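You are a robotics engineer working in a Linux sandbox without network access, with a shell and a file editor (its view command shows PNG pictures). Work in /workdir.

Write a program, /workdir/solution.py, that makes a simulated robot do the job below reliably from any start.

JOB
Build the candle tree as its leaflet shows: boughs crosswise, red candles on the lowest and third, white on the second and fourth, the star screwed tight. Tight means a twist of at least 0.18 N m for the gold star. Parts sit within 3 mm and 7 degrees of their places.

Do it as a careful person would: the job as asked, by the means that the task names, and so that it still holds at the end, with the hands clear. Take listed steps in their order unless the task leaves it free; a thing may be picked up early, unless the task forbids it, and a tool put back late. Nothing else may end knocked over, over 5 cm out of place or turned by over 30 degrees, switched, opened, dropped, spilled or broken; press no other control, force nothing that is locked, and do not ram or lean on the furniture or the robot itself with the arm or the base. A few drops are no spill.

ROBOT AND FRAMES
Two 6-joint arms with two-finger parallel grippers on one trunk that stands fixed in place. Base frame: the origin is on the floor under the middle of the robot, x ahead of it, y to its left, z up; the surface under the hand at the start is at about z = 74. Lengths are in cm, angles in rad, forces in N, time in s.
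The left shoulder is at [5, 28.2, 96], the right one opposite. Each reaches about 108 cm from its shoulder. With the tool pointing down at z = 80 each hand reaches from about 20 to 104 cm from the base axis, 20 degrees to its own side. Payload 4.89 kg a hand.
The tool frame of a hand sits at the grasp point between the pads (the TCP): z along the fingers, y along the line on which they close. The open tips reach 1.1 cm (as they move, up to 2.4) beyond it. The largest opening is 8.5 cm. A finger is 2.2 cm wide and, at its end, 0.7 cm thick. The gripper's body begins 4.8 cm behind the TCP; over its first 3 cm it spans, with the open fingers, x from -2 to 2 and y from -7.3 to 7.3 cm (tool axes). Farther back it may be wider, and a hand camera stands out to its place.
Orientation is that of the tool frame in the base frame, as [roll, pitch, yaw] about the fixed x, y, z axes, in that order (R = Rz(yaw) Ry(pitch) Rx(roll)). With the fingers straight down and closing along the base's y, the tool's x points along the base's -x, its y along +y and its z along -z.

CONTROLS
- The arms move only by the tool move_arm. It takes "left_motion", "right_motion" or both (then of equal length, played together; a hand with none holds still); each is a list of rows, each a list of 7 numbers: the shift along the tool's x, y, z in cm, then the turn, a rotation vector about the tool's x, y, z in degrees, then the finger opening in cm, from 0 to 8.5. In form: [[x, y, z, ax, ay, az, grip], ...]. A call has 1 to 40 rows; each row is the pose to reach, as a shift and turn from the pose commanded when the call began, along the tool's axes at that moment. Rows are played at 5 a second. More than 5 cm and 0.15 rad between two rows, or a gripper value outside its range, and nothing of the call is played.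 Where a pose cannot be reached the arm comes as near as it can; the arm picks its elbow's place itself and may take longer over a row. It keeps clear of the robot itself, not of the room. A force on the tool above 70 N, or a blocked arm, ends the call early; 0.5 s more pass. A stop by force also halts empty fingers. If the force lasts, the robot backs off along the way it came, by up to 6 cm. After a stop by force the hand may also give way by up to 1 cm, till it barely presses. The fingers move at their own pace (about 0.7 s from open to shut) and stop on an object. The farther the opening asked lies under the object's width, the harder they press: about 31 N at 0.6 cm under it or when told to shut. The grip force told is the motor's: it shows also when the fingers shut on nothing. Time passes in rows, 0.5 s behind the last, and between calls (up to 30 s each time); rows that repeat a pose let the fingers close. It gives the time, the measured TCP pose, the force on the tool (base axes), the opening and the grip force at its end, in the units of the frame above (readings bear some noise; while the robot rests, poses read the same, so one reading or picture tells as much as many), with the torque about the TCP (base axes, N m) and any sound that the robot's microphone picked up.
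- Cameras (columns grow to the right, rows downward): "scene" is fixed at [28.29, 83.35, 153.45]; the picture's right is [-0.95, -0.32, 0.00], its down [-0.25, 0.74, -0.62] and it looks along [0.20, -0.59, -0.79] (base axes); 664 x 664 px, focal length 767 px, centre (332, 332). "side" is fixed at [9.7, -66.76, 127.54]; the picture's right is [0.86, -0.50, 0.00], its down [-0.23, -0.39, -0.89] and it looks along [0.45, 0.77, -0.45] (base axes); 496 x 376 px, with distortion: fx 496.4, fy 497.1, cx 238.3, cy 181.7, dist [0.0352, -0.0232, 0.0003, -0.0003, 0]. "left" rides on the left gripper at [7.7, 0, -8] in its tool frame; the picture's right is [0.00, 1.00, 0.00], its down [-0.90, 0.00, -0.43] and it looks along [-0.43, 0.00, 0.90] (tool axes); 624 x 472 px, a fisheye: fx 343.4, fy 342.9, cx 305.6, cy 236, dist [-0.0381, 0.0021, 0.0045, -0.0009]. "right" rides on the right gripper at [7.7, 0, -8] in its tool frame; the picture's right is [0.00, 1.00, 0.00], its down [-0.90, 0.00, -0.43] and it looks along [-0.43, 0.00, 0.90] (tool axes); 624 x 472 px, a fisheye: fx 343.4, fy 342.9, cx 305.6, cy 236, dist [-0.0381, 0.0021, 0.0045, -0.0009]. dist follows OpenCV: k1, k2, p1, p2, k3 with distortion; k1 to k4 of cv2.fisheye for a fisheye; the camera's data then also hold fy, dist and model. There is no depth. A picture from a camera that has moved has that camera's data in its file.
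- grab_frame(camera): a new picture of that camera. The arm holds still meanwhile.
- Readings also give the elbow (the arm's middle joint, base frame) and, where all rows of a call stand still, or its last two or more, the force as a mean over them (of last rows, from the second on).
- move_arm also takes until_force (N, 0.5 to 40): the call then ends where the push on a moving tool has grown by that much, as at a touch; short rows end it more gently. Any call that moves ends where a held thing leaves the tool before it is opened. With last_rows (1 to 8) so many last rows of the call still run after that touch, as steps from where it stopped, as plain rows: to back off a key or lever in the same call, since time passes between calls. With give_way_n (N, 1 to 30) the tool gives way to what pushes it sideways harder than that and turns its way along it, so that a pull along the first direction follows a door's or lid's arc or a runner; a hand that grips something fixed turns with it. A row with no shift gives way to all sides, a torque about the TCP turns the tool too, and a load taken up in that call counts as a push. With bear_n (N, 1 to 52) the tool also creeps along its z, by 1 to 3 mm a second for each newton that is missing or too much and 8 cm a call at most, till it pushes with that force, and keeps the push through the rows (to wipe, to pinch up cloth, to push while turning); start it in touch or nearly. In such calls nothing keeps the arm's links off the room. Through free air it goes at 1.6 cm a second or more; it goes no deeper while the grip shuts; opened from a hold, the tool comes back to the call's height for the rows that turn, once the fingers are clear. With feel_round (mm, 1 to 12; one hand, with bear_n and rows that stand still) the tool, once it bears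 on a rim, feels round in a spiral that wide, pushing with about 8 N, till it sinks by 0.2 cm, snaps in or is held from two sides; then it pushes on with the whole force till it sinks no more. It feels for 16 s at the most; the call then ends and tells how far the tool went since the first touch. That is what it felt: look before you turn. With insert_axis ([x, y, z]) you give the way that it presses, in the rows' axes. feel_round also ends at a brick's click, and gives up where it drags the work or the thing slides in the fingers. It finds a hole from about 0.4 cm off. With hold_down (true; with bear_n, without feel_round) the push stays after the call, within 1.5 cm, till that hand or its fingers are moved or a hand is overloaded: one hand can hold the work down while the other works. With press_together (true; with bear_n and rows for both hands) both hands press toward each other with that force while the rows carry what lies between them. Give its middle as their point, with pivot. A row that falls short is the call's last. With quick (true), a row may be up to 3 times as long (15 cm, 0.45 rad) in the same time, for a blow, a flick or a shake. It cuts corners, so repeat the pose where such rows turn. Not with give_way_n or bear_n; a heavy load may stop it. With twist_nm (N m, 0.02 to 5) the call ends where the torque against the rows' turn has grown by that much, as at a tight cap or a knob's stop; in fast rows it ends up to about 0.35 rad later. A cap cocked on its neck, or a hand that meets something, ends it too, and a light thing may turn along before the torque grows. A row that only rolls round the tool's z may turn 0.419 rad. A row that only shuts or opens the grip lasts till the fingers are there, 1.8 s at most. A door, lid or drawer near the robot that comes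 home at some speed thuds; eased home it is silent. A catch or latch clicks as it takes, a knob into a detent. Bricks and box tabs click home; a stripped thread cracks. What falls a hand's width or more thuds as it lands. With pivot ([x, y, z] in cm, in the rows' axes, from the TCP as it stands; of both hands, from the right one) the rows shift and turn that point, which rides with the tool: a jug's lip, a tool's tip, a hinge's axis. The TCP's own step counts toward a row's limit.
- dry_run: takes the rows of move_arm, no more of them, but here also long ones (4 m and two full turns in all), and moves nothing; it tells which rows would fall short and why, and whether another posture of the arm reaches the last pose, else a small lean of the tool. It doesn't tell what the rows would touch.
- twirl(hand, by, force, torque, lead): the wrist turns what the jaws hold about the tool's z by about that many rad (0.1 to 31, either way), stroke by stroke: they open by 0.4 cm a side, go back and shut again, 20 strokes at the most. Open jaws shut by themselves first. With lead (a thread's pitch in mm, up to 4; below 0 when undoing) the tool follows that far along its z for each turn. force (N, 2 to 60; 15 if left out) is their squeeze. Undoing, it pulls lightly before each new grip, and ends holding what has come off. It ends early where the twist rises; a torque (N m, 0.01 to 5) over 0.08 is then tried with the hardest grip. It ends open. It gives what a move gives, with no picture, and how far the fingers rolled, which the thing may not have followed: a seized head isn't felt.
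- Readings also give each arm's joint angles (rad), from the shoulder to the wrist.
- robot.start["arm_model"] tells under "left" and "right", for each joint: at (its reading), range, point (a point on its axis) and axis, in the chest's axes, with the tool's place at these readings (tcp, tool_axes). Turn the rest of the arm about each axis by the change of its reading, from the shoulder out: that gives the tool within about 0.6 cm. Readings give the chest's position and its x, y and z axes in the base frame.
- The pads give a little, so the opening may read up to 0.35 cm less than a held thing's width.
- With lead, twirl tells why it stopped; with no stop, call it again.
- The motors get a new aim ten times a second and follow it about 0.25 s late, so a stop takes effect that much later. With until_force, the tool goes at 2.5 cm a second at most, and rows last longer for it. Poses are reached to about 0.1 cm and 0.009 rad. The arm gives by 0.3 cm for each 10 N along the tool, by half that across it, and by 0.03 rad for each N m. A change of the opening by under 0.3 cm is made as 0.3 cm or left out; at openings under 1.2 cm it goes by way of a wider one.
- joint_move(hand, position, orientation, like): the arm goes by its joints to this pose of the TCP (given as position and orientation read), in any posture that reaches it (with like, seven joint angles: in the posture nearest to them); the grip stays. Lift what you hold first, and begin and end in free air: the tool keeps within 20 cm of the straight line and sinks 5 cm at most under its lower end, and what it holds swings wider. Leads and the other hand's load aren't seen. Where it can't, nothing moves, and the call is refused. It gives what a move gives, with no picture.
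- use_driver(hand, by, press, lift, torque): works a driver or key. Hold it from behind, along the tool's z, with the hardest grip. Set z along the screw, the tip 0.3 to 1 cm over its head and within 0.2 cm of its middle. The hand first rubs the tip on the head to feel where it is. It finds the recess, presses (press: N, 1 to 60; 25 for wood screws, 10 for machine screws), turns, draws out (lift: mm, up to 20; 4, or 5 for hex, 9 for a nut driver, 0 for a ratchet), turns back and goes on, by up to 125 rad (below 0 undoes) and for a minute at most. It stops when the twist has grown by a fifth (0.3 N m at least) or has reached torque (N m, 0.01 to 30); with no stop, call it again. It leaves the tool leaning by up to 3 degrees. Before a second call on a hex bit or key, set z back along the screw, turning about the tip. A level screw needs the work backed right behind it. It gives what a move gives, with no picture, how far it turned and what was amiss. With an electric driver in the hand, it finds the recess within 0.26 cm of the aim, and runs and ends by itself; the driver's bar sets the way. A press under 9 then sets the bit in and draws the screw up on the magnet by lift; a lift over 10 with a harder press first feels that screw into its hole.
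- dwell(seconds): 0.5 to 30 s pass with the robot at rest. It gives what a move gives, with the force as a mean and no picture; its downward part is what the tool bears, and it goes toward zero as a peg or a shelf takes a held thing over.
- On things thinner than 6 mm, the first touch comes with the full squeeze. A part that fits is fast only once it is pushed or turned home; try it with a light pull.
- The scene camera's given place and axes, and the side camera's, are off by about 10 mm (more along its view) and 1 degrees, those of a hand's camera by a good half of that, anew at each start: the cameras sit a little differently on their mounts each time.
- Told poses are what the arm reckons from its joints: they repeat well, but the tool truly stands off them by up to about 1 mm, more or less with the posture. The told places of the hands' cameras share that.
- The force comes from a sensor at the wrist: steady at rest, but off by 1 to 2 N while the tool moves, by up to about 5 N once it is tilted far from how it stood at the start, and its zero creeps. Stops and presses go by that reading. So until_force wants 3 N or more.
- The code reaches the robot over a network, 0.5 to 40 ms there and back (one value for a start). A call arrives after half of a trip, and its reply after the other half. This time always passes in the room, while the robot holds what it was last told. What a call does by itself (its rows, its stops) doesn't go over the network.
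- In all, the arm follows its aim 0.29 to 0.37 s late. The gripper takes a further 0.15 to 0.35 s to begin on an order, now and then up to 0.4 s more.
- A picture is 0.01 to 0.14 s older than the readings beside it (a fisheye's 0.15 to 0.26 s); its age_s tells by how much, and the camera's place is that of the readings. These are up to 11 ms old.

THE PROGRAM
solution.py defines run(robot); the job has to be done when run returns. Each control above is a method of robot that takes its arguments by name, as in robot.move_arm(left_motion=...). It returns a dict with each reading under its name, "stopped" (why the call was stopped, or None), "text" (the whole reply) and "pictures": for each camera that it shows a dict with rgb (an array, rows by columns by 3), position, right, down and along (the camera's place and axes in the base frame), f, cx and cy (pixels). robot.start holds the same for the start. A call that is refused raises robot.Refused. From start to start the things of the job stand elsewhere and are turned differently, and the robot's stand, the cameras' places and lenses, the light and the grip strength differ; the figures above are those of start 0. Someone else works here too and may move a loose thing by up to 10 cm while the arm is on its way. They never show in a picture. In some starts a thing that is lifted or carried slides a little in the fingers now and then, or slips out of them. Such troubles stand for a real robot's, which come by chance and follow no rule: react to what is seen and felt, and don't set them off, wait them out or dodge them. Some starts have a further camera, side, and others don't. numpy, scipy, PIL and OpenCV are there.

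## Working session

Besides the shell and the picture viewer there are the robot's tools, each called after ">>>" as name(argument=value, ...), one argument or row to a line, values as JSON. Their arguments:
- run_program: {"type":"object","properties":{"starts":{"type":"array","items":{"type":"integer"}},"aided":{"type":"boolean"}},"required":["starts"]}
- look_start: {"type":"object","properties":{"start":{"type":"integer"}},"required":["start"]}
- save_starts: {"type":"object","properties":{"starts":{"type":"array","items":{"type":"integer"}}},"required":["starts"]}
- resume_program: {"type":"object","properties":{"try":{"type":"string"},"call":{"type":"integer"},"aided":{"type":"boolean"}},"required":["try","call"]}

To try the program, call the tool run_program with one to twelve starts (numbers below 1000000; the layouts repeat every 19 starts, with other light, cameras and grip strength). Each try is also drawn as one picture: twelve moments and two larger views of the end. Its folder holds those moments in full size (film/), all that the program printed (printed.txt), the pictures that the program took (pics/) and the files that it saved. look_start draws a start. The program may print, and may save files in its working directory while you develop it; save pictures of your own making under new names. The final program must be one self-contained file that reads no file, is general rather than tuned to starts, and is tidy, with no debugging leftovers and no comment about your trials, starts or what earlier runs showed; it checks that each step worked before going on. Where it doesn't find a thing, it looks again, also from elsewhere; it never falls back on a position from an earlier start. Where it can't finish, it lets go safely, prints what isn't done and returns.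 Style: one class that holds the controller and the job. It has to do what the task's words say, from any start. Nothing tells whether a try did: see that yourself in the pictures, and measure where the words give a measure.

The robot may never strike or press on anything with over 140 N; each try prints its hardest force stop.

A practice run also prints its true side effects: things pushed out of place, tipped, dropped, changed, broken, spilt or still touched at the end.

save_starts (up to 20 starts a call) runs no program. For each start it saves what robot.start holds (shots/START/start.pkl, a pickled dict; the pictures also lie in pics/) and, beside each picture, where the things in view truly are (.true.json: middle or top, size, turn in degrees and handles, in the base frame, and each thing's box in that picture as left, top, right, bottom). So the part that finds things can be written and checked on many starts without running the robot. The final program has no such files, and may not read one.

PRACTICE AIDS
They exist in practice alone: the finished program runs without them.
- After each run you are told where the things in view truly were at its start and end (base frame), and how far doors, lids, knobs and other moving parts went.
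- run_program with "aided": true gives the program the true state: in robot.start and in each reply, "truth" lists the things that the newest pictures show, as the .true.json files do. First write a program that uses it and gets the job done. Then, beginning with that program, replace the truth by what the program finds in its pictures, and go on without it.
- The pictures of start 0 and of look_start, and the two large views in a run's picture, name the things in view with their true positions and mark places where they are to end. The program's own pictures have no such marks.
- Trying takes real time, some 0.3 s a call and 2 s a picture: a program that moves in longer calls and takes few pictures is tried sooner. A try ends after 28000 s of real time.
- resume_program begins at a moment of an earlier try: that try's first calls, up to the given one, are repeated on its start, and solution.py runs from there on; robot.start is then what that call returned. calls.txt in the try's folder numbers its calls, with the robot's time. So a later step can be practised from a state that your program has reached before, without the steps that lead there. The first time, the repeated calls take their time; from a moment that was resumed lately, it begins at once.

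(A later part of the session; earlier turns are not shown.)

```bash
cd /workdir && sed -n 480,960p src/6_job.py
```

```text
        maps, points = self.maps(bough), apply(bough.pose, bough.skin[::20])
        room = np.minimum(self.bare_table(maps), 4)
        offset = max(circle(4, 0, count=16), key=lambda way: room[cells([points + way / 2, points + way])].mean())
        plans = []
        for hand, yaw, tilt in itertools.product(HANDS, (-90, 90), (0, -22, 22)):
            tool = bough.pose @ shift(z=BOUGH_HEIGHT + 0.6 + abs(tilt) / 50) @ pointing(yaw, tilt) @ shift(z=-2.4)
            tools = [tool, shift(*offset) @ tool]
            cost = abs(tilt) / 20 + sum(hazard(self.arms[hand], pose, 1.5, maps) for pose in tools)
            if cost < np.inf:
                plans.append(Record(cost=cost, hand=hand, tools=tools))
        plan = room[cells(points + offset)].mean() > room[cells(points)].mean() + 0.4 and self.first_reachable(plans)
        if not plan:
            return False
        DBG("drag", bough.name, offset, plan.hand, plan.cost)
        hand, tool = plan.hand, plan.tools[0]
        self.travel(hand, shift(z=6) @ tool, opening=1.5)
        self.locate(bough, [self.look(hand)])
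        self.descend(hand, tool)
        bough.pose, bough.last_seen = None, bough.pose
        if not self.move(hand, shift(z=-1.2) @ tool, step=0.1, until_force=3):
            self.move(hand, shift(*offset) @ self.aim[hand], step=0.3, bear_n=6)
        self.rise(hand)
        return True

    def pass_over(self, part):
        """Picks up a lying part by its foot and gives it to the other hand, which takes it along its axis."""
        plans = self.pick_options(part, "pass", self.maps(part))
        for plan in plans:
            plan.tools = [plan.pose @ plan.grasp.tool]
        plan = self.first_reachable(plans)
        if not plan:
            return False
        giver, taker = plan.hand, OTHER[plan.hand]
        grasp, maps = grasps(placed(part, shift()), "mount")[0], self.maps(part)
        meetings = []
        for x, y, z in itertools.product((46, 52, 58), range(-24, 33, 8), (14, 22, 32)):
            pose = shift(x, y, z) @ turn(z=90 * SIDE[taker]) @ turn(y=45)
            for change in twins(part):
                tools = {giver: pose @ plan.grasp.tool, taker: pose @ change @ grasp.tool}
                if abs((change @ grasp.tool)[0, 1]) > 0.99:
                    cost = sum(hazard(self.arms[hand], shift(z=-5) @ tool @ shift(z=-back), 5, maps)
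                               for hand, tool in tools.items() for back in (0, 10))
                    meetings.append((cost + z / 100 + 5 / (1 + apart(pose, self.stand.pose)), pose, change))
        _, pose, change = min(meetings, key=lambda meeting: meeting[0])
        self.pick(plan)
        self.travel(giver, pose @ plan.grasp.tool)
        self.check_held(giver, self.look(giver))
        pose = self.pose(giver) @ self.held[giver].inner @ change
        self.travel(taker, pose @ grasp.tool @ shift(-3, 0, -10), opening=grasp.opening + 1)
        views = []
        for back in (3.5, 0):
            views.append(self.look(taker))
            self.check_grip(giver)
            result = fit(part, pose, views, (0.2, 0.2, 0.15, 1, 2, 1))
            DBG("pass", as_vector(inv(pose) @ result.pose), result.score)
            pose = result.pose if result.score > 0.35 else pose
            self.go(taker, pose @ grasp.tool @ shift(z=-back), step=0.5, until_force=6)
        self.close(taker, placed(part, pose), grasp)
        self.held[taker].part = part
        self.release(giver)
        part.pose = None
        self.go(giver, self.aim[giver] @ shift(z=-10), step=1.5)
        self.park(giver)
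        return True

    def effort(self, part, maps):
        """The cost of the easiest grasp of a part."""
        return min((cost for grasp in grasps(part, "pass" if lying(part) else "mount") for hand in HANDS
                    for cost, _ in grasp_options(self.arms[hand], part, part.pose, grasp, maps, twins(part))),
                   default=np.inf)

    def bare_table(self, maps):
        """Plan map of the distance to the nearest thing, edge of the table or place that has not been seen."""
        bare = cv2.morphologyEx(np.uint8((self.relief >= 0) & (self.relief < 1.2)), cv2.MORPH_CLOSE, disc(0.75))
        return CELL * ndimage.distance_transform_edt(cv2.erode(bare, disc(0.5), borderValue=0) * (maps[..., 0] < 0))

    def resting_places(self, part, pose, maps):
        """Copies of a part on bare spots clear of the tree, the near and roomy ones first."""
        room, centre = self.bare_table(maps), middle(placed(part, pose))
        centred = shift(*-centre[:2], -apply(pose, part.skin)[:, 2].min()) @ pose
        spots = [spot for spot in grid(3.0).reshape(-1, 3) if room[cells(spot)] > 3.5 and spot[0] < 78]
        for spot in sorted(spots, key=lambda spot: abs(norm(spot - centre) - 12) - 4 * min(room[cells(spot)], 7)):
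            for yaw in (0, 45, -45, 90, -90):
                goal = placed(part, shift(*spot) @ turn(z=yaw) @ centred)
                points = apply(goal.pose, part.skin)[:, :2]
                if room[cells(points)].min() > 2.2 and norm(points - self.stand.pose[:2, 3], axis=1).min() > 19:
                    yield goal

    def carry_plans(self, options, goal, maps, limit):
        """Those ways to take a part that also let the hand put it down at the goal, at a cost under the limit."""
        plans = []
        for option in options:
            tool = option.pose @ option.grasp.tool
            tools = [tool, goal @ inv(option.part.pose) @ tool]
            if hazard(self.arms[option.hand], tools[1], option.grasp.opening, maps) < limit:
                plans.append(Record(**vars(option), tools=tools))
        return plans

    def set_aside(self, part, seat=None):
        """Moves a part to where it is easy to take, and to bring to the seat if one is given. False if it can't."""
        maps = self.maps(part)
        options = self.pick_options(part, "shift", maps)[:8]
        for goal in itertools.islice(self.resting_places(part, part.pose, maps), 150 if options else 0):
            plans = self.carry_plans(options, goal.pose, maps, 0.6)
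            handy = plans and self.effort(goal, maps) < 2 and (
                seat is None or lying(part) or any(way.cost < AWKWARD - 1 for way in self.mount_plans(goal, seat, maps)))
            plan = handy and self.first_reachable(plans)
            if plan:
                DBG("aside", part.name, middle(goal), round(plan.cost, 2))
                self.pick(plan)
                self.set_down(plan.hand, plan.tools[1])
                return True
        return False

    def set_down(self, hand, tool):
        """Takes what the hand holds to a place on the table, lowers it till it touches and lets go."""
        held = self.held[hand]
        held.part.host = None
        self.travel(hand, shift(z=4) @ tool)
        drop = apply(self.aim[hand] @ held.inner, held.part.skin)[:, 2].min()
        if self.move(hand, shift(z=0.6 - drop) @ self.aim[hand], step=0.4, until_force=5):
            self.move(hand, shift(z=-0.8) @ self.aim[hand], step=0.1, until_force=3)
        self.release(hand)
        self.rise(hand)

    def make_way(self, plan):
        """Sets aside a loose part that the tree would cover or hem in after this plan. False if there is none."""
        tree = self.tree + [placed(plan.part, plan.goal)]
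        later, roof = obstacle_maps(self.clutter, tree), cv2.dilate(top_map(tree[1:]), disc(0.75))
        near = [part for part in self.loose
                if part is not plan.part and part.pose is not None and apart(part.pose, self.stand.pose) < 28]
        return any(self.unblock(part) for part in near
                   if roof[cells(apply(part.pose, part.skin))].max() > 0
                   or self.effort(part, later) > (5 if part.kind == "candle" else 2))

    def site_cost(self, pose, racked, margin):
        """How awkward the two lowest levels are to build on a stand at this pose; infinite if there is no room."""
        maps, costs = obstacle_maps(self.clutter, racked + [placed(self.stand, pose)]), []
        for level, model in enumerate(self.boughs[:2]):
            bough = placed(model, pose @ bough_seat(level))
            tips = apply(bough.pose, bough.skin[abs(bough.skin[:, 0]) > 7])
            if gap(maps, tips, 0) < margin or any(norm((tips - middle(candle))[:, :2], axis=1).min() < 1.5 + margin
                                                  for candle in racked):
                return np.inf
            parts = [bough] + [placed(self.candles[0], bough.pose @ seat) for seat in cup_seats(bough)]
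            costs += [self.effort(part, maps) for part in parts]
        bare = obstacle_maps(self.clutter, racked)
        trapped = any(not self.pick_options(part, "shift", maps) and self.pick_options(part, "shift", bare)
                      for part in self.things(self.stand, *racked) if apart(part.pose, pose) < 25)
        DBG("costs", np.array(costs), trapped)
        return np.inf if trapped or max(costs) > 3 - margin else sum(costs)

    def settle_stand(self):
        """Chooses the way that the lowest bough will point. If neither has room, slides the stand and gives False."""
        racked, here = self.racked(), self.stand.pose
        costs = [self.site_cost(here @ turn(z=yaw), racked, 0.5) for yaw in (0, 90)]
        DBG("site", costs)
        if min(costs) < np.inf:
            self.stand.pose = here @ turn(z=90 * np.argmin(costs))
            return True
        maps, fixed = self.maps(self.stand), obstacle_maps(self.clutter, racked)
        room, options = self.bare_table(fixed), self.pick_options(self.stand, "shift", maps)
        for offset in np.vstack([circle(distance, 0, count=16) for distance in (2.5, 4.5, 7, 10, 14)]):
            goal = shift(*offset) @ here
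            clear = room[cells(here[:3, 3] + np.outer(np.linspace(0, 1, 9), offset))]
            if (clear[-1] < 7 or clear.min() < min(clear[0] - CELL, 7)
                    or all(self.site_cost(goal @ turn(z=yaw), racked, 1.25) == np.inf for yaw in (0, 90))):
                continue
            track = top_map([placed(self.stand, shift(*offset * share) @ here) for share in (0.25, 0.5, 0.75, 1)])
            track = cv2.dilate(track, disc(0.5))
            hit = [part for part in self.things(self.stand) if track[cells(apply(part.pose, part.skin))].max() > 0]
            if any(self.set_aside(part) for part in hit):
                return False
            plan = not hit and self.first_reachable(self.carry_plans(options, goal, maps, 3))
            if plan:
                DBG("aside", "stand", goal[:3, 3], plan.cost)
                self.post_measured = False
                self.take_hold(plan)
                tools = [shift(*offset * share) @ shift(z=z) @ self.aim[plan.hand]
                         for share, z in ((0, 0.6), (1, 0.6), (1, 0))]
                self.move(plan.hand, *tools, step=0.3, until_force=30)
                self.release(plan.hand, 2)
                self.stand.pose = upright(self.stand.pose)
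                return False
        raise RuntimeError("the stand has no room for the boughs")

    # ---- building

    def thread(self, hand):
        """Guides the held bough or bead down the post till it rests."""
        held, part = self.held[hand], self.held[hand].part
        floor, offset = part.seat[2, 3], np.zeros(2)

        def tool(height):
            return shift(*offset) @ at_height(self.stand.pose @ part.seat, height) @ inv(held.inner)

        aside = 5.0 * (part.kind == "bough")  # right above the post, a bough would hide the stand
        self.travel(hand, min((tool(STUD_TOP + 2.5) @ shift(y=side * aside) for side in (-1, 1)),
                              key=lambda pose: posture(self.arms[hand], pose).strain))
        view = self.look(hand)
        self.check_held(hand, view)
        self.locate_tree([view])
        self.go(hand, tool(STUD_TOP + 2.5), tool(STUD_TOP + 0.8), step=1.5)
        free, snags, spins = self.force(hand), 0, iter((-4, 8, -12, 16, -8))
        stages = [POST_TOP - depth for depth in (0.55, 1.2, 2.5, 8, 14) if POST_TOP - depth > floor + 1] + [floor + 0.6]
        while stages and snags < 5:
            went = self.move(hand, tool(stages[0]), until_force=10, step=0.25 if stages[0] > 18 or snags else 0.5)
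            height = (self.pose(hand) @ held.inner)[2, 3]
            if not went:
                self.move(hand, tool(height - 0.2), step=0.1)  # a light press tells which way the post pushes
            push = (self.force(hand) - free)[:2]
            DBG("thread", went, round(height, 2), self.force(hand) - free, offset, self.twist(hand))
            if norm(push) > 1.2:
                offset += min(0.03 * norm(push), 0.08) * unit(push)
            elif not went and part.kind == "bough" and height > POST_TOP - 1.2:
                self.follow_tree(self.stand.pose @ turn(z=next(spins)))
            if went:
                stages.pop(0)
            else:
                snags += 1 if height > POST_TOP - 1.2 else 3  # lower down, pushing only wedges the part
                self.go(hand, tool(height + 0.6), step=0.3)
        touched = not stages and not self.move(hand, tool(floor - 0.7), step=0.1, until_force=5)
        DBG("seated", touched, round((self.pose(hand) @ held.inner)[2, 3] - floor, 2), self.force(hand) - free)
        if not touched:
            self.post_measured = False
            self.go(hand, tool(STUD_TOP + 2.5), step=0.5)
            raise RuntimeError(f"the {part.name} does not go down the post")

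    def plant(self, hand):
        """Sets the held candle into its cup. Where it catches on the rim, the bough dips and shows that."""
        held, part = self.held[hand], self.held[hand].part

        def tool(rise):
            cup = part.host.pose @ part.seat
            return upright(cup, cup[2, 3] + rise) @ inv(held.inner)

        self.travel(hand, self.lookout(hand, tool(0), 5))
        views = [self.look(hand)]
        self.locate_tree(views)
        self.locate_bough(part.host, views)
        self.go(hand, tool(5), tool(2.4), step=1.5)
        views.append(self.look(hand))
        self.check_held(hand, views[-1])
        self.locate_bough(part.host, views)
        above, below = tool(1.3), tool(0.15)
        for nudge in NUDGES[:7]:
            self.go(hand, shift(*nudge) @ above, step=0.5)
            self.move(hand, shift(*nudge) @ below, step=0.15, until_force=5)
            self.locate_bough(part.host, [self.look(hand)])
            error = inv(part.host.pose @ part.seat) @ self.pose(hand) @ held.inner
            DBG("planted", self, hand, nudge, as_vector(error))
            if error[2, 3] < 0.55:
                return
            self.go(hand, shift(*nudge) @ above, step=0.3)
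        raise RuntimeError(f"the {part.name} does not go into its cup")

    def locate_bough(self, bough, views):
        """Measures a bough on the tree, where it has some play to swing and to see-saw."""
        result = fit(bough, bough.pose, views, (0.1, 0.1, 0.1, 1, 3, 3), self.things(bough))
        DBG("bough", as_vector(inv(bough.pose) @ result.pose), round(result.score, 2), round(result.marks, 2))
        if result.score < 0.4:
            raise RuntimeError(f"the {bough.name} does not show on the tree")
        for part in self.tree:
            if part.host is bough:
                part.pose = result.pose @ inv(bough.pose) @ part.pose
        bough.pose = result.pose

    def crown(self, hand):
        """Sets the held star on the stud, on which it sinks till the thread begins."""
        held = self.held[hand]

        def tool(height):
            return at_height(self.stand.pose @ held.part.seat, height) @ inv(held.inner)

        self.travel(hand, self.lookout(hand, tool(STUD_TOP), 3))
        views = [self.look(hand)]
        self.locate_tree(views)
        self.go(hand, tool(STUD_TOP + 3))
        views.append(self.look(hand))
        self.check_held(hand, views[-1], swivel=0.8)
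        self.locate_tree(views)
        for nudge in NUDGES:
            self.move(hand, shift(*nudge) @ tool(STUD_TOP + 0.6), step=0.5, until_force=8)
            touched = not self.move(hand, shift(*nudge) @ tool(POST_TOP - 0.3), step=0.1, until_force=4)
            height = (self.pose(hand) @ held.inner)[2, 3]
            DBG("star down", touched, nudge, height, self.force(hand))
            if touched and height < STUD_TOP - 0.5:
                return
            held.inner = held.inner @ shift(z=min(0, STUD_TOP + 0.1 - height))  # an early touch shows that it has slid
            self.go(hand, shift(*nudge) @ tool(STUD_TOP + 0.6), step=0.5)
        raise RuntimeError("the star does not go onto the stud")

    def tighten(self, star):
        """Turns the star clockwise, half a turn at a time, till the wrist feels that it is tight."""
        grasp, maps, offset = grasps(star, "mount")[0], self.maps(star), np.zeros(2)

        def tool(yaw):
            return shift(*(self.stand.pose[:2, 3] + offset), star.pose[2, 3]) @ turn(z=yaw) @ grasp.tool

        def cost(hand, yaw):
            worst = max(hazard(self.arms[hand], shift(z=rise) @ tool(yaw + angle), 8, maps)
                        for angle in range(-15, 196, 15) for rise in (0, 6))
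            return (worst + self.handicap(hand) + apart(self.aim[hand], star.pose) / 20
                    + abs(bearing(-tool(yaw + 90)[:, 0])) / 500)

        hand, last = min(itertools.product(HANDS, range(0, 360, 15)), key=lambda option: cost(*option))
        self.park(OTHER[hand])
        self.travel(hand, shift(z=6) @ tool(last + 90), opening=8)
        views = [self.look(hand)]
        self.locate_tree(views)
        seen = max((fit(star, star.pose @ turn(z=yaw), views, (0.1, 0.1, 0.2, 1, 1, 10)) for yaw in range(0, 180, 15)),
                   key=lambda result: result.score)
        yaw = bearing(seen.pose[:, 0])
        DBG("staryaw", yaw, bearing(star.pose[:, 0]), seen.score)
        for _ in range(20):
            first = tool(last + 10 + (yaw - last - 10) % 180)
            self.go(hand, at_height(first, self.aim[hand][2, 3]), step_angle=15)
            self.descend(hand, first)
            self.set_fingers(hand, 0)
            if abs(self.width(hand) - grasp.width) < 0.4:
                self.move(hand, tool(last), step_angle=6, bear_n=7, twist_nm=TIGHT - 0.02)
            push, twist = self.force(hand), self.twist(hand)
            DBG("stroke", _, self.pose(hand)[:3, 3], bearing(self.pose(hand)[:, 0]), push, twist, self.reading["stopped"])
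            yaw, gripped = bearing((self.pose(hand) @ inv(grasp.tool))[:, 0]), abs(self.width(hand) - grasp.width) < 0.4
            self.set_fingers(hand, 8)
            offset += 0.015 * np.clip(push - self.force(hand), -4, 4)[:2]
            DBG("  twist", self.twist(hand) - twist, offset, self)
            tight = self.twist(hand) - twist >= TIGHT
            if tight or not gripped:
                break
        star.pose = shift(*star.pose[:3, 3]) @ turn(z=yaw)
        self.rise(hand, 6)
        if not gripped and seen.score < 0.5:
            self.remount(star)
        if not (gripped and tight):
            raise RuntimeError("the star is not tight")
        return True

    def sits(self, part, views):
        """Whether the pictures show a part in its seat."""
        views = nearest_views(views, (part.host.pose @ part.seat)[:3, 3], 7) or views
        if part.host is not self.stand:
            self.locate_bough(part.host, views)
        goal = part.host.pose @ part.seat
        floor = goal[2, 3] + (1.2 if part.kind == "candle" else -1)
        result = fit(part, goal, views, (0.1, 0.1, 0.4, 3, 3, 3), self.things(part), floor=floor)
        error = inv(goal) @ result.pose
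        DBG("sits", part.name, as_vector(error), round(result.score, 2), round(result.marks, 2))
        return result.score > 0.5 and norm(error[:3, 3]) < (0.9 if part.kind == "star" else 0.35) and lean(error) < 6

    def confirm(self, part, views):
        """Counts a part as mounted if it sits in its seat, and as lost if not. The star is judged by touch."""
        if views and not self.sits(part, views):
            part.pose, part.last_seen = None, part.pose
            return False
        if views:
            part.pose = part.host.pose @ part.seat
        self.loose = [other for other in self.loose if other is not part]
        self.tree.append(part)
        DBG("added", self, part)
        return True

    def add(self, name, host, seat):
        """Works toward getting a part of this name into a seat, given in the frame of the part that carries it.

        Gives the part once it is there."""
        for hand, held in self.held.items():
            if held:
                held.tries -= 1
                if held.tries <= 0 or held.part.name != name:
                    self.put_away(hand)
        if self.failures in (4, 7, 10):
            for part in self.things(*self.tree):
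                if part.name == name:
                    self.distrust(part)
        count = len(self.tree)
        self.search(name)
        if len(self.tree) > count:
            return self.tree[-1]
        if self.stand.pose is None:
            raise RuntimeError("no stand was found")
        if not self.post_measured:
            self.measure_post()
        if not any(self.held.values()) and (count > 1 or self.settle_stand()):
            self.fetch(name, host.pose @ seat)
        hand = next((hand for hand in HANDS if self.held[hand]), None)
        return hand and self.mount_part(hand, host, seat)

    def mount_part(self, hand, host, seat):
        """Puts the held part into its seat and lets go. Gives the part if it then sits there."""
        held, part = self.held[hand], self.held[hand].part
        goal, grip = host.pose @ seat, inv(held.inner)
        options = self.seat_options(hand, part, goal, grip, held.width, self.maps())
        plan = self.first_reachable([Record(cost=cost, hand=hand, seat=seat @ change, tools=[goal @ change @ grip])
                                     for cost, change in options])
        if not plan:
            held.tries = 0
            raise RuntimeError(f"there is no room to mount the {part.name} as it is held")
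        part.host, part.seat = host, plan.seat
        {"candle": self.plant, "star": self.crown}.get(part.kind, self.thread)(hand)
        self.release(hand)
        self.rise(hand)
        return self.confirm(part, [] if part.kind == "star" else [self.look(hand)]) and part

    def put_away(self, hand):
        """Sets what the hand holds on a bare spot, upright if it is held from its top."""
        held, maps = self.held[hand], self.maps()
        pose = self.aim[hand] @ held.inner
        for goal in self.resting_places(held.part, upright(pose) if lean(held.inner) > 135 else pose, maps):
            if hazard(self.arms[hand], goal.pose @ inv(held.inner), held.width + 1.2, maps) < 1:
                return self.set_down(hand, goal.pose @ inv(held.inner))
        raise RuntimeError(f"there is no place to lay the {held.part.name} down")

    def persist(self, step, *details):
        """Repeats a step till it gives a result, or till there have been too many setbacks."""
        self.failures, self.balks, self.trim = 0, dict.fromkeys(HANDS, 0), 0.0
        for _ in range(30):
            for arm in self.arms.values():
                arm.barred.clear()
            try:
                result = step(*details)
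                if result:
                    return result
            except self.setbacks as setback:
                self.failures += 1
                if self.failures > 12:
                    raise
                print(f"Trying again: {setback}.")
        raise RuntimeError("the work makes no headway")

    def remount(self, part):
        """Puts back a part that has fallen off the tree."""
        self.tree = [other for other in self.tree if other is not part]
        self.loose.append(part)
        part.pose, part.last_seen = None, part.pose
        self.persist(self.add, part.name, part.host, part.seat)

    def inspect(self):
        """Looks the tree over and puts back any candle that has left its cup. True if all were in place."""
        views = self.look_round(self.stand.pose)
        self.locate_tree(views)
        strays = [part for part in self.tree if part.kind == "candle" and not self.sits(part, views)]
        for part in strays:
            self.remount(part)
        return not strays

    def build(self):
        self.persist(self.prepare)
        for level, (bough, (_, colour)) in enumerate(zip(self.boughs, LEAFLET)):
            self.persist(self.add, bough.name, self.stand, bough_seat(level))
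            self.persist(self.add, "bead", self.stand, bough_seat(level) @ shift(z=BOUGH_HEIGHT))
            for seat in cup_seats(bough) if colour else ():
                self.persist(self.add, colour + " candle", bough, seat)
        self.persist(self.tighten, self.persist(self.add, "star", self.stand, bough_seat(len(LEAFLET))))
        self.persist(self.inspect)

    def withdraw(self, hand):
        """Lays down what the hand still holds and takes it clear of the work."""
        if self.held[hand]:
            self.put_away(hand)
        self.park(hand)
        return True

    def run(self):
        try:
            self.build()
            print("The candle tree is built and its star is tight.")
        except self.setbacks as setback:
            print(f"The job is not done: {setback}. Not on the tree:", ", ".join(part.name for part in self.loose) or "-")
        finally:
            for hand in sorted(HANDS, key=lambda hand: bool(self.held[hand])):
                try:
                    self.persist(self.withdraw, hand)
                except self.setbacks as setback:
                    print(f"The {hand} hand is not clear of the work: {setback}.")


def run(robot):
    TreeBuilder(robot).run()
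```

```bash
cd /workdir && cat dev/t1.py; cat dev/common.py; cat dev/hook.py; cat dev/resume.py; cat dev/x_flip.py; ls runs/043_start46 | head -50
```

```text
from common import *
D=load_dbg('043_start46')
b=make_bough(26,True); b.marks.append(rectangle(0.7,0.7,0.05))
V=nearest_views(D.views[30:60],np.array([46.8,41.2,1]),5)
pose=shift(46.8,41.2,1.2)@turn(z=2)@turn(x=180)
for h in (0.65,0.7,0.75,0.8,0.85):
    b.marks[-1]=rectangle(h,h,0.05); r=fit(b,pose,V,(0.5,0.5,0.005,0.01,0.01,4)); print(h,r.score,r.marks)
b.marks[-1]=rectangle(0.7,0.7,0.05)
cv2.imwrite('/tmp/m.png',np.hstack([draw(v,b,r.pose,out=400,size=50) for v in V[:3]]))
import sys,os,pickle,time,json; sys.path.insert(0,'/workdir/dev')
os.system('cd /workdir && python dev/build.py')
from sol import *
from mont import mont
np.set_printoptions(precision=2,suppress=True,linewidth=200)
def tool_of(read,h):
    T=shift(*read[h+'_position']); T[:3,:3]=Rotation.from_euler('xyz',read[h+'_orientation']).as_matrix(); return T
def old_mount(m):
    return motion(np.r_[m[:3],-np.degrees(m[3:6])])
def load_log(folder,mounts=None):
    V=[]
    for l in pickle.load(open(folder+'/log.pkl','rb')):
        h=l['hand']
        if h not in HANDS: continue
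        v=make_view(l['pic'],h,tool_of(l['read'],h),l['read'][h+'_width']); v.told=shift(z=-74)@v.told; v.tool=shift(z=-74)@v.tool; v.truth=l['read'].get('truth'); v.tag=l['tag']; v.read=l['read']
        set_mount(v,old_mount(mounts[h]) if mounts else np.eye(4)); V.append(v)
    return V
def survey(s):
    C=pickle.load(open('/workdir/dev/cal008.pkl','rb'))
    return load_log(f'/workdir/runs/008_start{s}',{h:C[s,h] for h in HANDS})
def bgr(v): return v.rgb[...,::-1].copy()
def prep(V):
    for h in HANDS:
        W=[v for v in V if v.hand==h]
        if W:
            t=table_tint(W[:12])
            for v in W: v.tint=t; v.maps={}
    return V
def draw(v,part,pose,others=(),floor=-1,size=None,im=None,col=(255,0,255),out=400):
    P,N,C=visible_edges(v,placed(part,pose),list(others),floor)
    if len(P)==0: return np.zeros((out,out,3),np.uint8)
    px=project(v,apply(pose,P)); c=(px.min(0)+px.max(0))/2; size=size or max(np.ptp(px,axis=0).max()*1.15+16,60)
    k=out/size; M=np.array([[k,0,out/2-k*c[0]],[0,k,out/2-k*c[1]]])
    im=cv2.warpAffine(bgr(v),M,(out,out),flags=cv2.INTER_CUBIC)
    for p in px@M[:,:2].T+M[:,2]: cv2.circle(im,tuple(np.round(p*8).astype(int).tolist()),8,col,-1,cv2.LINE_AA,3)
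    return im
def part_named(n):
    return make_stand() if n=='stand' else make_bead() if n=='bead' else make_star() if n=='star' else make_candle(n.split()[0]) if 'candle' in n else make_bough(int(n.split()[0]),n.split()[0]!='10')
part_named=functools.lru_cache(None)(part_named)
def load_dbg(folder):
    D=pickle.load(open('/workdir/runs/'+folder+'/dbg.pkl','rb')); V=[]
    for d in D['views']:
        v=Record(**d); v.rgb=cv2.imdecode(np.frombuffer(d['jpg'],np.uint8),1); v.maps={}; v.loads=[placed(part_named(n),p) for n,p in d['loads']]
        set_mount(v,inv(v.told)@v.pose); V.append(v)
    F=[Record(name=n,part=part_named(n),pose=p,views=[V[i] for i in vs],res=r,others=[placed(part_named(a),b) for a,b in o],floor=fl) for n,p,vs,r,o,fl in D['fits']]
    return Record(views=V,fits=F,D=D)
def truth_of(v,name):
    T=[t for t in v.truth or [] if name in t['name']]
    return np.array(T[0]['centre'])-(0,0,74) if T else None
class Refused(Exception): pass
def job_from(snap,start=0):
    class R:
        class Refused(Exception): pass
    R.start=pickle.load(open(f'/workdir/shots/{start}/start.pkl','rb'))
    J=TreeBuilder(R); S=pickle.load(open('/workdir/runs/'+snap,'rb')); pool=[J.stand]+J.loose; S.pop('setbacks',0); S.pop('arms',0)
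    for k,v in S.items():
        if isinstance(v,list):
            parts=[]
            for name,pose,seen,host,seat in v:
                p=pool.pop([q.name for q in pool].index(name)); p.pose,p.last_seen,p.host,p.seat=pose,seen,host,seat; parts.append(p)
            setattr(J,k,parts)
        elif isinstance(v,np.ndarray): setattr(J,k,v.astype(getattr(J,k).dtype))
        elif v is not None: setattr(J,k,v)
    for p in J.tree+J.loose: p.host=p.host and [q for q in J.tree if q.name==p.host][0]
    return J


# ======== development hook ========
import pickle, time, traceback
np.set_printoptions(precision=2, suppress=True, linewidth=220, legacy="1.25")
_L = Record(out=[], views=[], fits=[], t0=time.process_time(), calls=0, job=None)
def _p(*a): _L.out.append(" ".join(f"{x:.2f}" if isinstance(x, (float, np.floating)) else str(x) for x in a))
def _true(job, point, kind=""):
    T = [t for t in job.reading.get("truth", []) if kind in t["name"]]
    if not T: return None
    t = min(T, key=lambda t: norm(np.array(t["centre"]) - (0, 0, 74) - point))
    d = point - t["centre"] + (0, 0, 74)
    return (d, t["yaw"], t["tilt"]) if norm(d) < 3 else None
def _plain(v):
    if isinstance(v, list): return [(p.name, p.pose, p.last_seen, p.host and p.host.name, p.seat) for p in v]
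    return v.astype(np.float16) if isinstance(v, np.ndarray) else None if isinstance(v, Record) else v
class _Counted:
    def __init__(self, robot): self._robot = robot
    def __getattr__(self, name):
        thing = getattr(self._robot, name)
        if name in ("start", "Refused"): return thing
        def call(**k):
            _L.calls += 1
            return thing(**k)
        return call
def _pack(v):
    if isinstance(v, dict): return v
    d = {k: x for k, x in vars(v).items() if k not in ("maps", "free", "rgb", "loads")}
    d["jpg"] = cv2.imencode(".jpg", v.rgb, [cv2.IMWRITE_JPEG_QUALITY, 97, cv2.IMWRITE_JPEG_SAMPLING_FACTOR, cv2.IMWRITE_JPEG_SAMPLING_FACTOR_444])[1].tobytes(); d["loads"] = [(o.name, o.pose) for o in v.loads]
    return d
def DBG(tag, *a):
    if tag in ("added", "stock"): open("log.txt", "w").write("\n".join(_L.out) + "\n")
    if tag == "move":
        job, hand, goal, err, opt = a; r = job.reading; _L.job = job
        heard = [l for l in r["text"].split("\n") if "heard" in l]
        _p("    mv", hand[0], f"t{r['clock']:.0f} c{_L.calls}", goal[:3, 3], "e", err, "F", r[hand + "_ft_force"], "w", r[hand + "_width"], str(r["stopped"] or "")[:40], *heard)
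        if heard: _p("HEARD", *heard)
    elif tag == "look":
        job, v = a; v.number = len(_L.views); v.truth = job.reading.get("truth"); _L.views.append(v); _p("    look", v.number)
        if v.number > 50 and v.number % 10 == 0: _L.views[:-5] = [_pack(w) for w in _L.views[:-5]]
    elif tag == "fit":
        part, pose, views, res, others, floor = a
        if len(views) <= 3:
            _L.fits.append((part.name, pose, [v.number for v in views], res, [(o.name, o.pose) for o in others], floor))
            _p("    fit", len(_L.fits) - 1, part.name, [v.number for v in views], as_vector(inv(pose) @ res.pose), res.score, res.marks)
    elif tag in ("cand", "bough"): _p("    " + tag, *a)
    elif tag == "  twist": _p(tag, *a[:2], _true(a[2], middle(a[2].stand), "stand"))
    elif tag == "dry":
        if "in reach" not in a[0]: _p("dry", a[0][:200])
    elif tag == "tree":
        job, r = a; t = _true(job, middle(placed(job.stand, r.pose)), "stand")
        _p("  tree", (r.pose - job.stand.pose)[:2, 3], r.score, "true", t and t[0][:2])
    elif tag == "stock":
        job, scene = a
        _p("stock", [p.name for p in job.missing()], f"cpu {time.process_time() - _L.t0:.0f}")
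        for p in job.things(): _p("    ", p.name, middle(p), round(lean(p.pose)), _true(job, middle(p)))
        f = lambda H: np.where((H < 0)[..., None], 90, cv2.applyColorMap(np.uint8(np.sqrt(np.clip(H, 0, 30) / 30) * 255), cv2.COLORMAP_TURBO))
        cv2.imwrite(f"map{len(_L.views)}.png", np.vstack([f(scene.measured), f(job.maps()[..., 0])]))
    elif tag == "post":
        job, = a; t = _true(job, middle(job.stand), "stand"); _p("post", job.stand.pose[:2, 3], bearing(job.stand.pose[:, 0]), t and (t[0], round(wrap(bearing(job.stand.pose[:, 0]) - t[1], 90), 1)))
    elif tag == "closed":
        job, hand, part = a; _p("closed", part.name, _true(job, middle(part)), job.force(hand), job.reading[hand + "_finger_force"])
    elif tag == "held":
        job, hand, d, res = a; _p("held", d, res.score, "true", _true(job, middle(placed(job.held[hand].part, res.pose))))
    elif tag == "planted":
        job, hand = a[:2]; _p("planted", *a[2:], [t["tilt"] for t in job.reading.get("truth", []) if "bough" in t["name"]])
    elif tag == "added":
        job, part = a; pickle.dump({k: _plain(v) for k, v in vars(job).items() if k not in ("robot", "reading", "setbacks", "boughs", "candles")}, open(f"snap{len(job.tree) - 1}_{_L.calls}.pkl", "wb")); _p("ADDED", part.name, _true(job, middle(part), part.kind), "stand", _true(job, middle(job.stand), "stand"), f"t {job.reading['clock']:.0f} cpu {time.process_time() - _L.t0:.0f}")
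    else: _p(tag, *a)
_run, _print = run, print
def print(*a): _print(*a); _p("PRINT", *a)
def run(robot):
    try: _run(_Counted(robot))
    except Exception: print(traceback.format_exc()[-1500:])
    import resource; _p("MEM", resource.getrusage(0).ru_maxrss // 1024)
    open("log.txt", "w").write("\n".join(_L.out) + "\n")
    V = [_pack(v) for v in _L.views]
    j = _L.job
    pickle.dump(dict(views=V, fits=_L.fits, relief=j.relief.astype(np.float16), clutter=j.clutter.astype(np.float16), tree=[(p.name, p.pose) for p in j.tree], loose=[(p.name, p.pose) for p in j.loose]), open("dbg.pkl", "wb"))
"""usage: resume.py snapfile [extra.py...]  -> solution.py that goes on from that snapshot"""
import sys,zlib,base64,os
blob=base64.b64encode(zlib.compress(open(sys.argv[1],'rb').read(),9)).decode()
open('/workdir/dev/_r.py','w').write('''
import zlib, base64
_S = pickle.loads(zlib.decompress(base64.b64decode("%s")))
def _prepare(self):
    pool = [self.stand] + self.loose; _S.pop('setbacks', 0); _S.pop('arms', 0)
    for k, v in _S.items():
        if isinstance(v, list):
            parts = []
            for name, pose, seen, host, seat in v:
                p = pool.pop([q.name for q in pool].index(name)); p.pose, p.last_seen, p.host, p.seat = pose, seen, host, seat; parts.append(p)
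            setattr(self, k, parts)
        elif isinstance(v, np.ndarray): setattr(self, k, v.astype(getattr(self, k).dtype))
        elif v is not None: setattr(self, k, v)
    for p in self.tree + self.loose: p.host = p.host and [q for q in self.tree if q.name == p.host][0]
    _L.done = list(self.tree[1:]); _L.job = self
    if "_tamper" in globals(): _tamper(self)
    return True
TreeBuilder.prepare = _prepare
_add = TreeBuilder.add
TreeBuilder.add = lambda self, *a: _L.done.pop(0) if _L.done else _add(self, *a)
''' % blob)
os.system('cd /workdir && python dev/build.py dev dev/_r.py '+' '.join(sys.argv[2:]))

_site = TreeBuilder.site_cost
def _site2(self, *a):
    c = _site(self, *a)
    return c if c == np.inf else (-abs(a[0][1, 0]) if self.stand.pose[0, 3] < 36 else -c)
TreeBuilder.site_cost = _site2
calls.txt
dbg.pkl
film
film.png
log.txt
map107.png
map130.png
map153.png
map176.png
map199.png
map222.png
map23.png
map245.png
map268.png
map291.png
map314.png
map337.png
map360.png
map38.png
map383.png
map406.png
map429.png
map452.png
map475.png
map498.png
map521.png
map544.png
map567.png
map590.png
map61.png
map84.png
pics
printed.txt
solution.py
```

```bash
cd /workdir && cat runs/043_start46/printed.txt | head -40; grep -v "^ *[0-9.]* *move" runs/043_start46/log.txt | head -150 | cut -c1-220
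```

```text
Trying again: the 26 cm bough slipped out of the fingers.
Trying again: no 26 cm bough was found.
Trying again: no 26 cm bough was found.
Trying again: no 26 cm bough was found.
Trying again: no 26 cm bough was found.
Trying again: no 26 cm bough was found.
Trying again: no 26 cm bough was found.
Trying again: no 26 cm bough was found.
Trying again: no 26 cm bough was found.
Trying again: no 26 cm bough was found.
Trying again: no 26 cm bough was found.
Trying again: no 26 cm bough was found.
The job is not done: no 26 cm bough was found. Not on the tree: 26 cm bough, 22 cm bough, 18 cm bough, 14 cm bough, 10 cm bough, star, red candle, white candle, red candle, white candle, red candle, white candle, red candle, white candle, bead, bead, bead, bead, bead
    mv l t2 c1 [67.54 38.62 38.  ] e [ 0.01  0.02  0.05  0.05 -0.29  0.  ] F [0.5, 0.2, -0.1] w 0.00 
    mv r t4 c2 [ 67.15 -20.18  38.  ] e [ 0.   -0.    0.03  0.24  0.11 -0.06] F [-0.3, -0.1, -0.5] w 0.00 
    mv r t7 c3 [ 37. -51.  38.] e [ 0.06  0.06  0.08 -0.03 -0.11  0.03] F [0.7, -0.1, -0.2] w 0.00 
    mv l t9 c4 [45.19 62.   32.78] e [ 0.07 -0.04 -0.04  0.08 -0.2   0.09] F [0.1, 0.2, -0.1] w 0.00 
    look 0
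    mv l t12 c7 [45.19 48.   32.78] e [-0.02  0.02  0.   -0.05 -0.2   0.09] F [0.0, 0.2, -0.5] w 0.00 
    look 1
    mv l t15 c10 [47.74 34.   35.15] e [ 0.02  0.02 -0.    0.09  0.32 -0.03] F [-0.7, 0.5, -0.3] w 0.00 
    look 2
    mv l t18 c13 [45.19 20.   32.78] e [-0.05  0.    0.02 -0.22  0.08  0.09] F [0.1, 0.4, -0.2] w 0.00 
    look 3
    mv l t23 c16 [52.51 19.85 32.57] e [ 0.02 -0.05  0.03 -0.06  0.2   0.11] F [-0.4, 0.7, 0.0] w 0.00 
    look 4
    mv l t26 c19 [52.51 32.85 32.57] e [-0.04  0.05 -0.02 -0.06  0.2   0.11] F [-0.2, 0.1, -0.1] w 0.00 
    look 5
    mv l t29 c22 [52.74 49.46 34.85] e [ 0.01  0.01 -0.01  0.08 -0.02 -0.12] F [-0.6, -0.4, -0.2] w 0.00 
    look 6
    mv l t32 c25 [52.51 60.85 32.57] e [ 0.    0.08  0.01  0.09  0.09 -0.  ] F [0.5, 0.2, -0.2] w 0.00 
    look 7
    mv l t38 c28 [68.85 55.33 34.  ] e [ 0.03 -0.03 -0.03  0.09  0.11  0.02] F [-0.6, 0.2, 0.0] w 0.00 
    look 8
    mv l t41 c31 [68.85 41.33 34.  ] e [ 0.01  0.03  0.01  0.09  0.11 -0.09] F [-0.5, 0.1, 0.0] w 0.00 
    look 9
    mv l t44 c34 [69.9  25.52 36.77] e [ 0.01  0.05  0.02 -0.12  0.18 -0.09] F [-0.1, 0.7, -0.1] w 0.00 
    look 10
    mv l t47 c37 [68.85 13.33 34.  ] e [-0.02  0.03  0.06 -0.09  0.11 -0.21] F [-0.2, 0.3, -0.4] w 0.00 
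    look 11
cal left [-0.31  0.53  0.68  0.01  0.22 -0.29] 0.06
    mv l t56 c40 [37. 63. 38.] e [-0.04 -0.01  0.07  0.03 -0.   -0.21] F [-0.2, -0.2, -0.1] w 0.00 
    mv r t58 c41 [ 45.19 -36.    32.78] e [ 0.03  0.05  0.05  0.11  0.08 -0.09] F [0.6, -0.3, 0.2] w 0.00 
    look 12
    mv r t61 c44 [ 45.19 -22.    32.78] e [ 0.02  0.04 -0.03  0.11 -0.03 -0.09] F [0.3, -0.3, -0.5] w 0.00 
    look 13
    mv r t64 c47 [47.74 -8.   35.15] e [-0.02  0.   -0.04 -0.33 -0.02 -0.03] F [0.4, 0.0, 0.2] w 0.00 
    look 14
    mv r t67 c50 [45.19  6.   32.78] e [-0.01  0.01 -0.01  0.1  -0.09 -0.02] F [0.4, 0.5, -0.5] w 0.00 
    look 15
    mv r t72 c53 [52.51  6.15 32.57] e [-0.02  0.01 -0.03 -0.12  0.09  0.12] F [0.5, 0.4, -0.8] w 0.00 
    look 16
    mv r t75 c56 [52.51 -6.85 32.57] e [-0.02  0.01  0.01 -0.12  0.2   0.12] F [1.0, 0.1, -0.9] w 0.00 
    look 17
    mv r t78 c59 [ 52.74 -23.46  34.85] e [-0.06  0.04 -0.08 -0.08 -0.02  0.12] F [0.3, 1.0, 0.6] w 0.00 
    look 18
    mv r t80 c62 [ 52.51 -34.85  32.57] e [ 0.01 -0.03  0.01  0.03  0.2   0.  ] F [0.3, 0.8, -0.7] w 0.00 
    look 19
    mv r t87 c65 [ 68.85 -29.33  34.  ] e [ 0.   -0.01 -0.03  0.21  0.11  0.09] F [0.6, -0.1, 0.0] w 0.00 
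    look 20
    mv r t90 c68 [ 68.85 -15.33  34.  ] e [-0.01 -0.01 -0.01  0.21  0.11  0.09] F [0.7, 0.1, 0.1] w 0.00 
    look 21
    mv r t93 c71 [69.9   0.48 36.77] e [ 0.02  0.   -0.03 -0.06  0.12  0.09] F [0.9, -0.4, -0.7] w 0.00 
    look 22
cal right [-0.25  0.11  0.66  0.06 -0.92  0.01] -0.02
    cand stand True [52.75 24.  ] (0.93, 0.0)
    cand 26 cm bough True [45.75 44.  ] (0.88, 0.99)
    cand 26 cm bough True [47.25 57.25] (0.64, 0.49)
    cand 26 cm bough True [40.5  37.25] (0.46, 0.29)
    cand 26 cm bough True [40.5  51.25] (0.52, 0.58)
    cand 26 cm bough True [27.75  9.  ] (0.37, 0.13)
    cand 22 cm bough True [48.25 57.25] (0.9, 0.99)
    cand 22 cm bough True [37.75 37.  ] (0.6, 0.45)
    cand 22 cm bough True [47.75 49.75] (0.56, 0.52)
    cand 22 cm bough True [32.  15.5] (0.41, 0.36)
    cand 22 cm bough True [35.5 57. ] (0.32, 0.08)
    cand 18 cm bough True [37.75 37.  ] (0.88, 0.98)
    cand 18 cm bough True [46.5 50. ] (0.55, 0.42)
    cand 18 cm bough True [31.25 13.75] (0.4, 0.18)
    cand 18 cm bough True [ 22.5  -56.75] (0.24, 0.11)
    cand 18 cm bough True [27.25 35.25] (0.35, 0.26)
    cand 14 cm bough True [45.75 50.25] (0.89, 0.98)
    cand 14 cm bough True [32.75 17.25] (0.45, 0.02)
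    cand 14 cm bough True [ 22.25 -59.  ] (0.25, 0.16)
    cand 14 cm bough True [29.75  9.  ] (0.29, 0.11)
    cand 14 cm bough True [ 22.   -16.25] (0.2, 0.09)
    cand 10 cm bough True [32.  15.5] (0.99, 0.98)
    cand 10 cm bough True [ 22. -60.] (0.32, 0.28)
    cand 10 cm bough True [34.5  21.75] (0.39, 0.24)
    cand 10 cm bough True [ 21.75 -53.  ] (0.27, 0.12)
    cand 10 cm bough True [ 22.   -13.75] (0.23, 0.08)
    cand star False [ 65.75 -19.25] (0.89, 0.93)
    cand star False [ 37.25 -44.25] (0.37, 0.72)
    cand star False [ 41.25 -35.75] (0.3, 0.51)
    cand red candle True [49.25 -4.  ] (1.0, 0.0)
    cand red candle True [ 53. -17.] (0.99, 0.0)
    cand red candle True [53.5  -2.75] (0.96, 0.0)
    cand red candle True [54.75 -7.25] (0.99, 0.0)
    cand white candle True [50.25 -8.25] (0.8, 0.0)
    cand white candle True [ 51.5 -12.5] (0.87, 0.0)
    cand white candle True [ 56.   -11.25] (0.8, 0.0)
    cand white candle True [ 57.25 -15.75] (0.82, 0.0)
    cand white candle True [ 36.75 -42.  ] (0.18, 0.0)
    cand white candle True [38.25 47.  ] (0.17, 0.0)
    cand white candle True [ 53.25 -37.5 ] (0.34, 0.0)
    cand white candle True [ 42.   -32.75] (0.19, 0.0)
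    cand bead True [44.    3.75] (0.79, 1.0)
    cand bead True [ 54.5 -24. ] (0.76, 1.0)
    cand bead True [57.  6.] (0.8, 1.0)
    cand bead True [40.25 16.25] (0.74, 1.0)
    cand bead True [ 32.25 -21.5 ] (0.78, 1.0)
    cand bead True [ 36.   -46.75] (0.54, 0.61)
    cand bead True [ 40. -34.] (0.5, 0.53)
    cand bead True [ 38.25 -43.25] (0.49, 0.62)
    cand bead True [ 43.5 -34. ] (0.44, 0.55)
stock [] cpu 36
     stand [52.69 23.94 11.55] 0 None
     26 cm bough [45.68 43.95  0.6 ] 0 None
     22 cm bough [48.34 57.3   0.6 ] 0 None
     18 cm bough [37.83 37.01  0.6 ] 0 None
     14 cm bough [45.86 50.18  0.6 ] 0 None
     10 cm bough [32.02 15.56  0.6 ] 0 None
     star [ 65.74 -19.35   1.14] 98 None
     red candle [49.23 -4.07  3.25] 0 None
     white candle [ 51.66 -12.62   3.25] 0 None
     red candle [54.78 -7.17  3.25] 0 None
     white candle [ 57.24 -15.77   3.25] 0 None
     red candle [ 52.94 -17.05   3.25] 0 None
     white candle [ 56.01 -11.45   3.25] 0 None
     red candle [53.54 -2.85  3.25] 0 None
     white candle [50.43 -8.31  3.25] 0 None
     bead [56.93  5.65  1.25] 0 None
     bead [43.87  3.58  1.25] 0 None
     bead [ 32.54 -22.04   1.25] 0 None
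     bead [ 54.46 -24.34   1.25] 0 None
     bead [40.14 15.86  1.25] 0 None
    mv r t127 c74 [ 37. -51.  38.] e [ 0.01 -0.01 -0.04 -0.09 -0.11 -0.03] F [0.8, 0.7, -0.1] w 0.00 
    mv l t131 c75 [60.39 23.94 30.1 ] e [-0.02 -0.09  0.04  0.03 -0.   -0.21] F [-0.5, 0.5, -0.2] w 0.00 
    look 23
    fit 0 stand [23] [-0.   -0.01 -0.   -0.    0.   -0.  ] 0.98 0.00
  tree [-0.   -0.01] 0.98 true None
    mv l t133 c78 [61.59 23.93 25.1 ] e [-0.01 -0.    0.01  0.03 -0.   -0.21] F [-0.2, 0.2, 0.0] w 0.00 
    look 24
    mv l t135 c81 [59.79 24.97 25.1 ] e [-0.01  0.03  0.   -0.03 -0.11  0.32] F [0.0, 0.3, -0.2] w 0.00 
    look 25
    mv l t137 c84 [59.79 22.89 25.1 ] e [ 0.03  0.03  0.   -0.09 -0.    0.32] F [-0.1, 0.5, 0.2] w 0.00 
    look 26
    fit 1 stand [24, 25, 26] [ -0.03   0.04  -0.03  -0.09  -0.16 -14.61] 0.94 0.00
    fit 2 stand [24, 25, 26] [ -0.02   0.05  -0.03  -0.12  -0.15 -30.25] 0.94 0.00
    fit 3 stand [24, 25, 26] [-0.01  0.05 -0.06 -0.13  0.1  34.81] 0.89 0.00
    fit 4 stand [24, 25, 26] [ 0.    0.05 -0.03 -0.19  0.03 29.02] 0.94 0.00
    fit 5 stand [24, 25, 26] [ 0.02  0.05 -0.03 -0.17  0.05 13.34] 0.94 0.00
    fit 6 stand [24, 25, 26] [ 0.03  0.04 -0.03 -0.18  0.07 -0.61] 0.94 0.00
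    fit 7 stand [24, 25, 26] [  0.04   0.03  -0.03  -0.16   0.1  -14.69] 0.94 0.00
    fit 8 stand [24, 25, 26] [  0.04   0.02  -0.03  -0.16   0.12 -30.36] 0.94 0.00
    fit 9 stand [24, 25, 26] [ 0.05  0.01 -0.04  0.15  0.13 24.4 ] 0.84 0.00
    fit 10 stand [24, 25, 26] [ 0.05 -0.   -0.02  0.03  0.18 29.28] 0.94 0.00
    fit 11 stand [24, 25, 26] [ 0.05 -0.02 -0.03  0.05  0.18 13.94] 0.94 0.00
    fit 12 stand [24, 25, 26] [ 0.04 -0.03 -0.02  0.07  0.17 -0.51] 0.94 0.00
    fit 13 stand [24, 25, 26] [ 0.   -0.   -0.02 -0.   -0.01 -0.4 ] 0.94 0.00
post [52.7  23.98] -63.35 None
costs [0.81 0.01 0.01 0.74 0.01 0.03] False
site [1.5973525613556894, inf]
```

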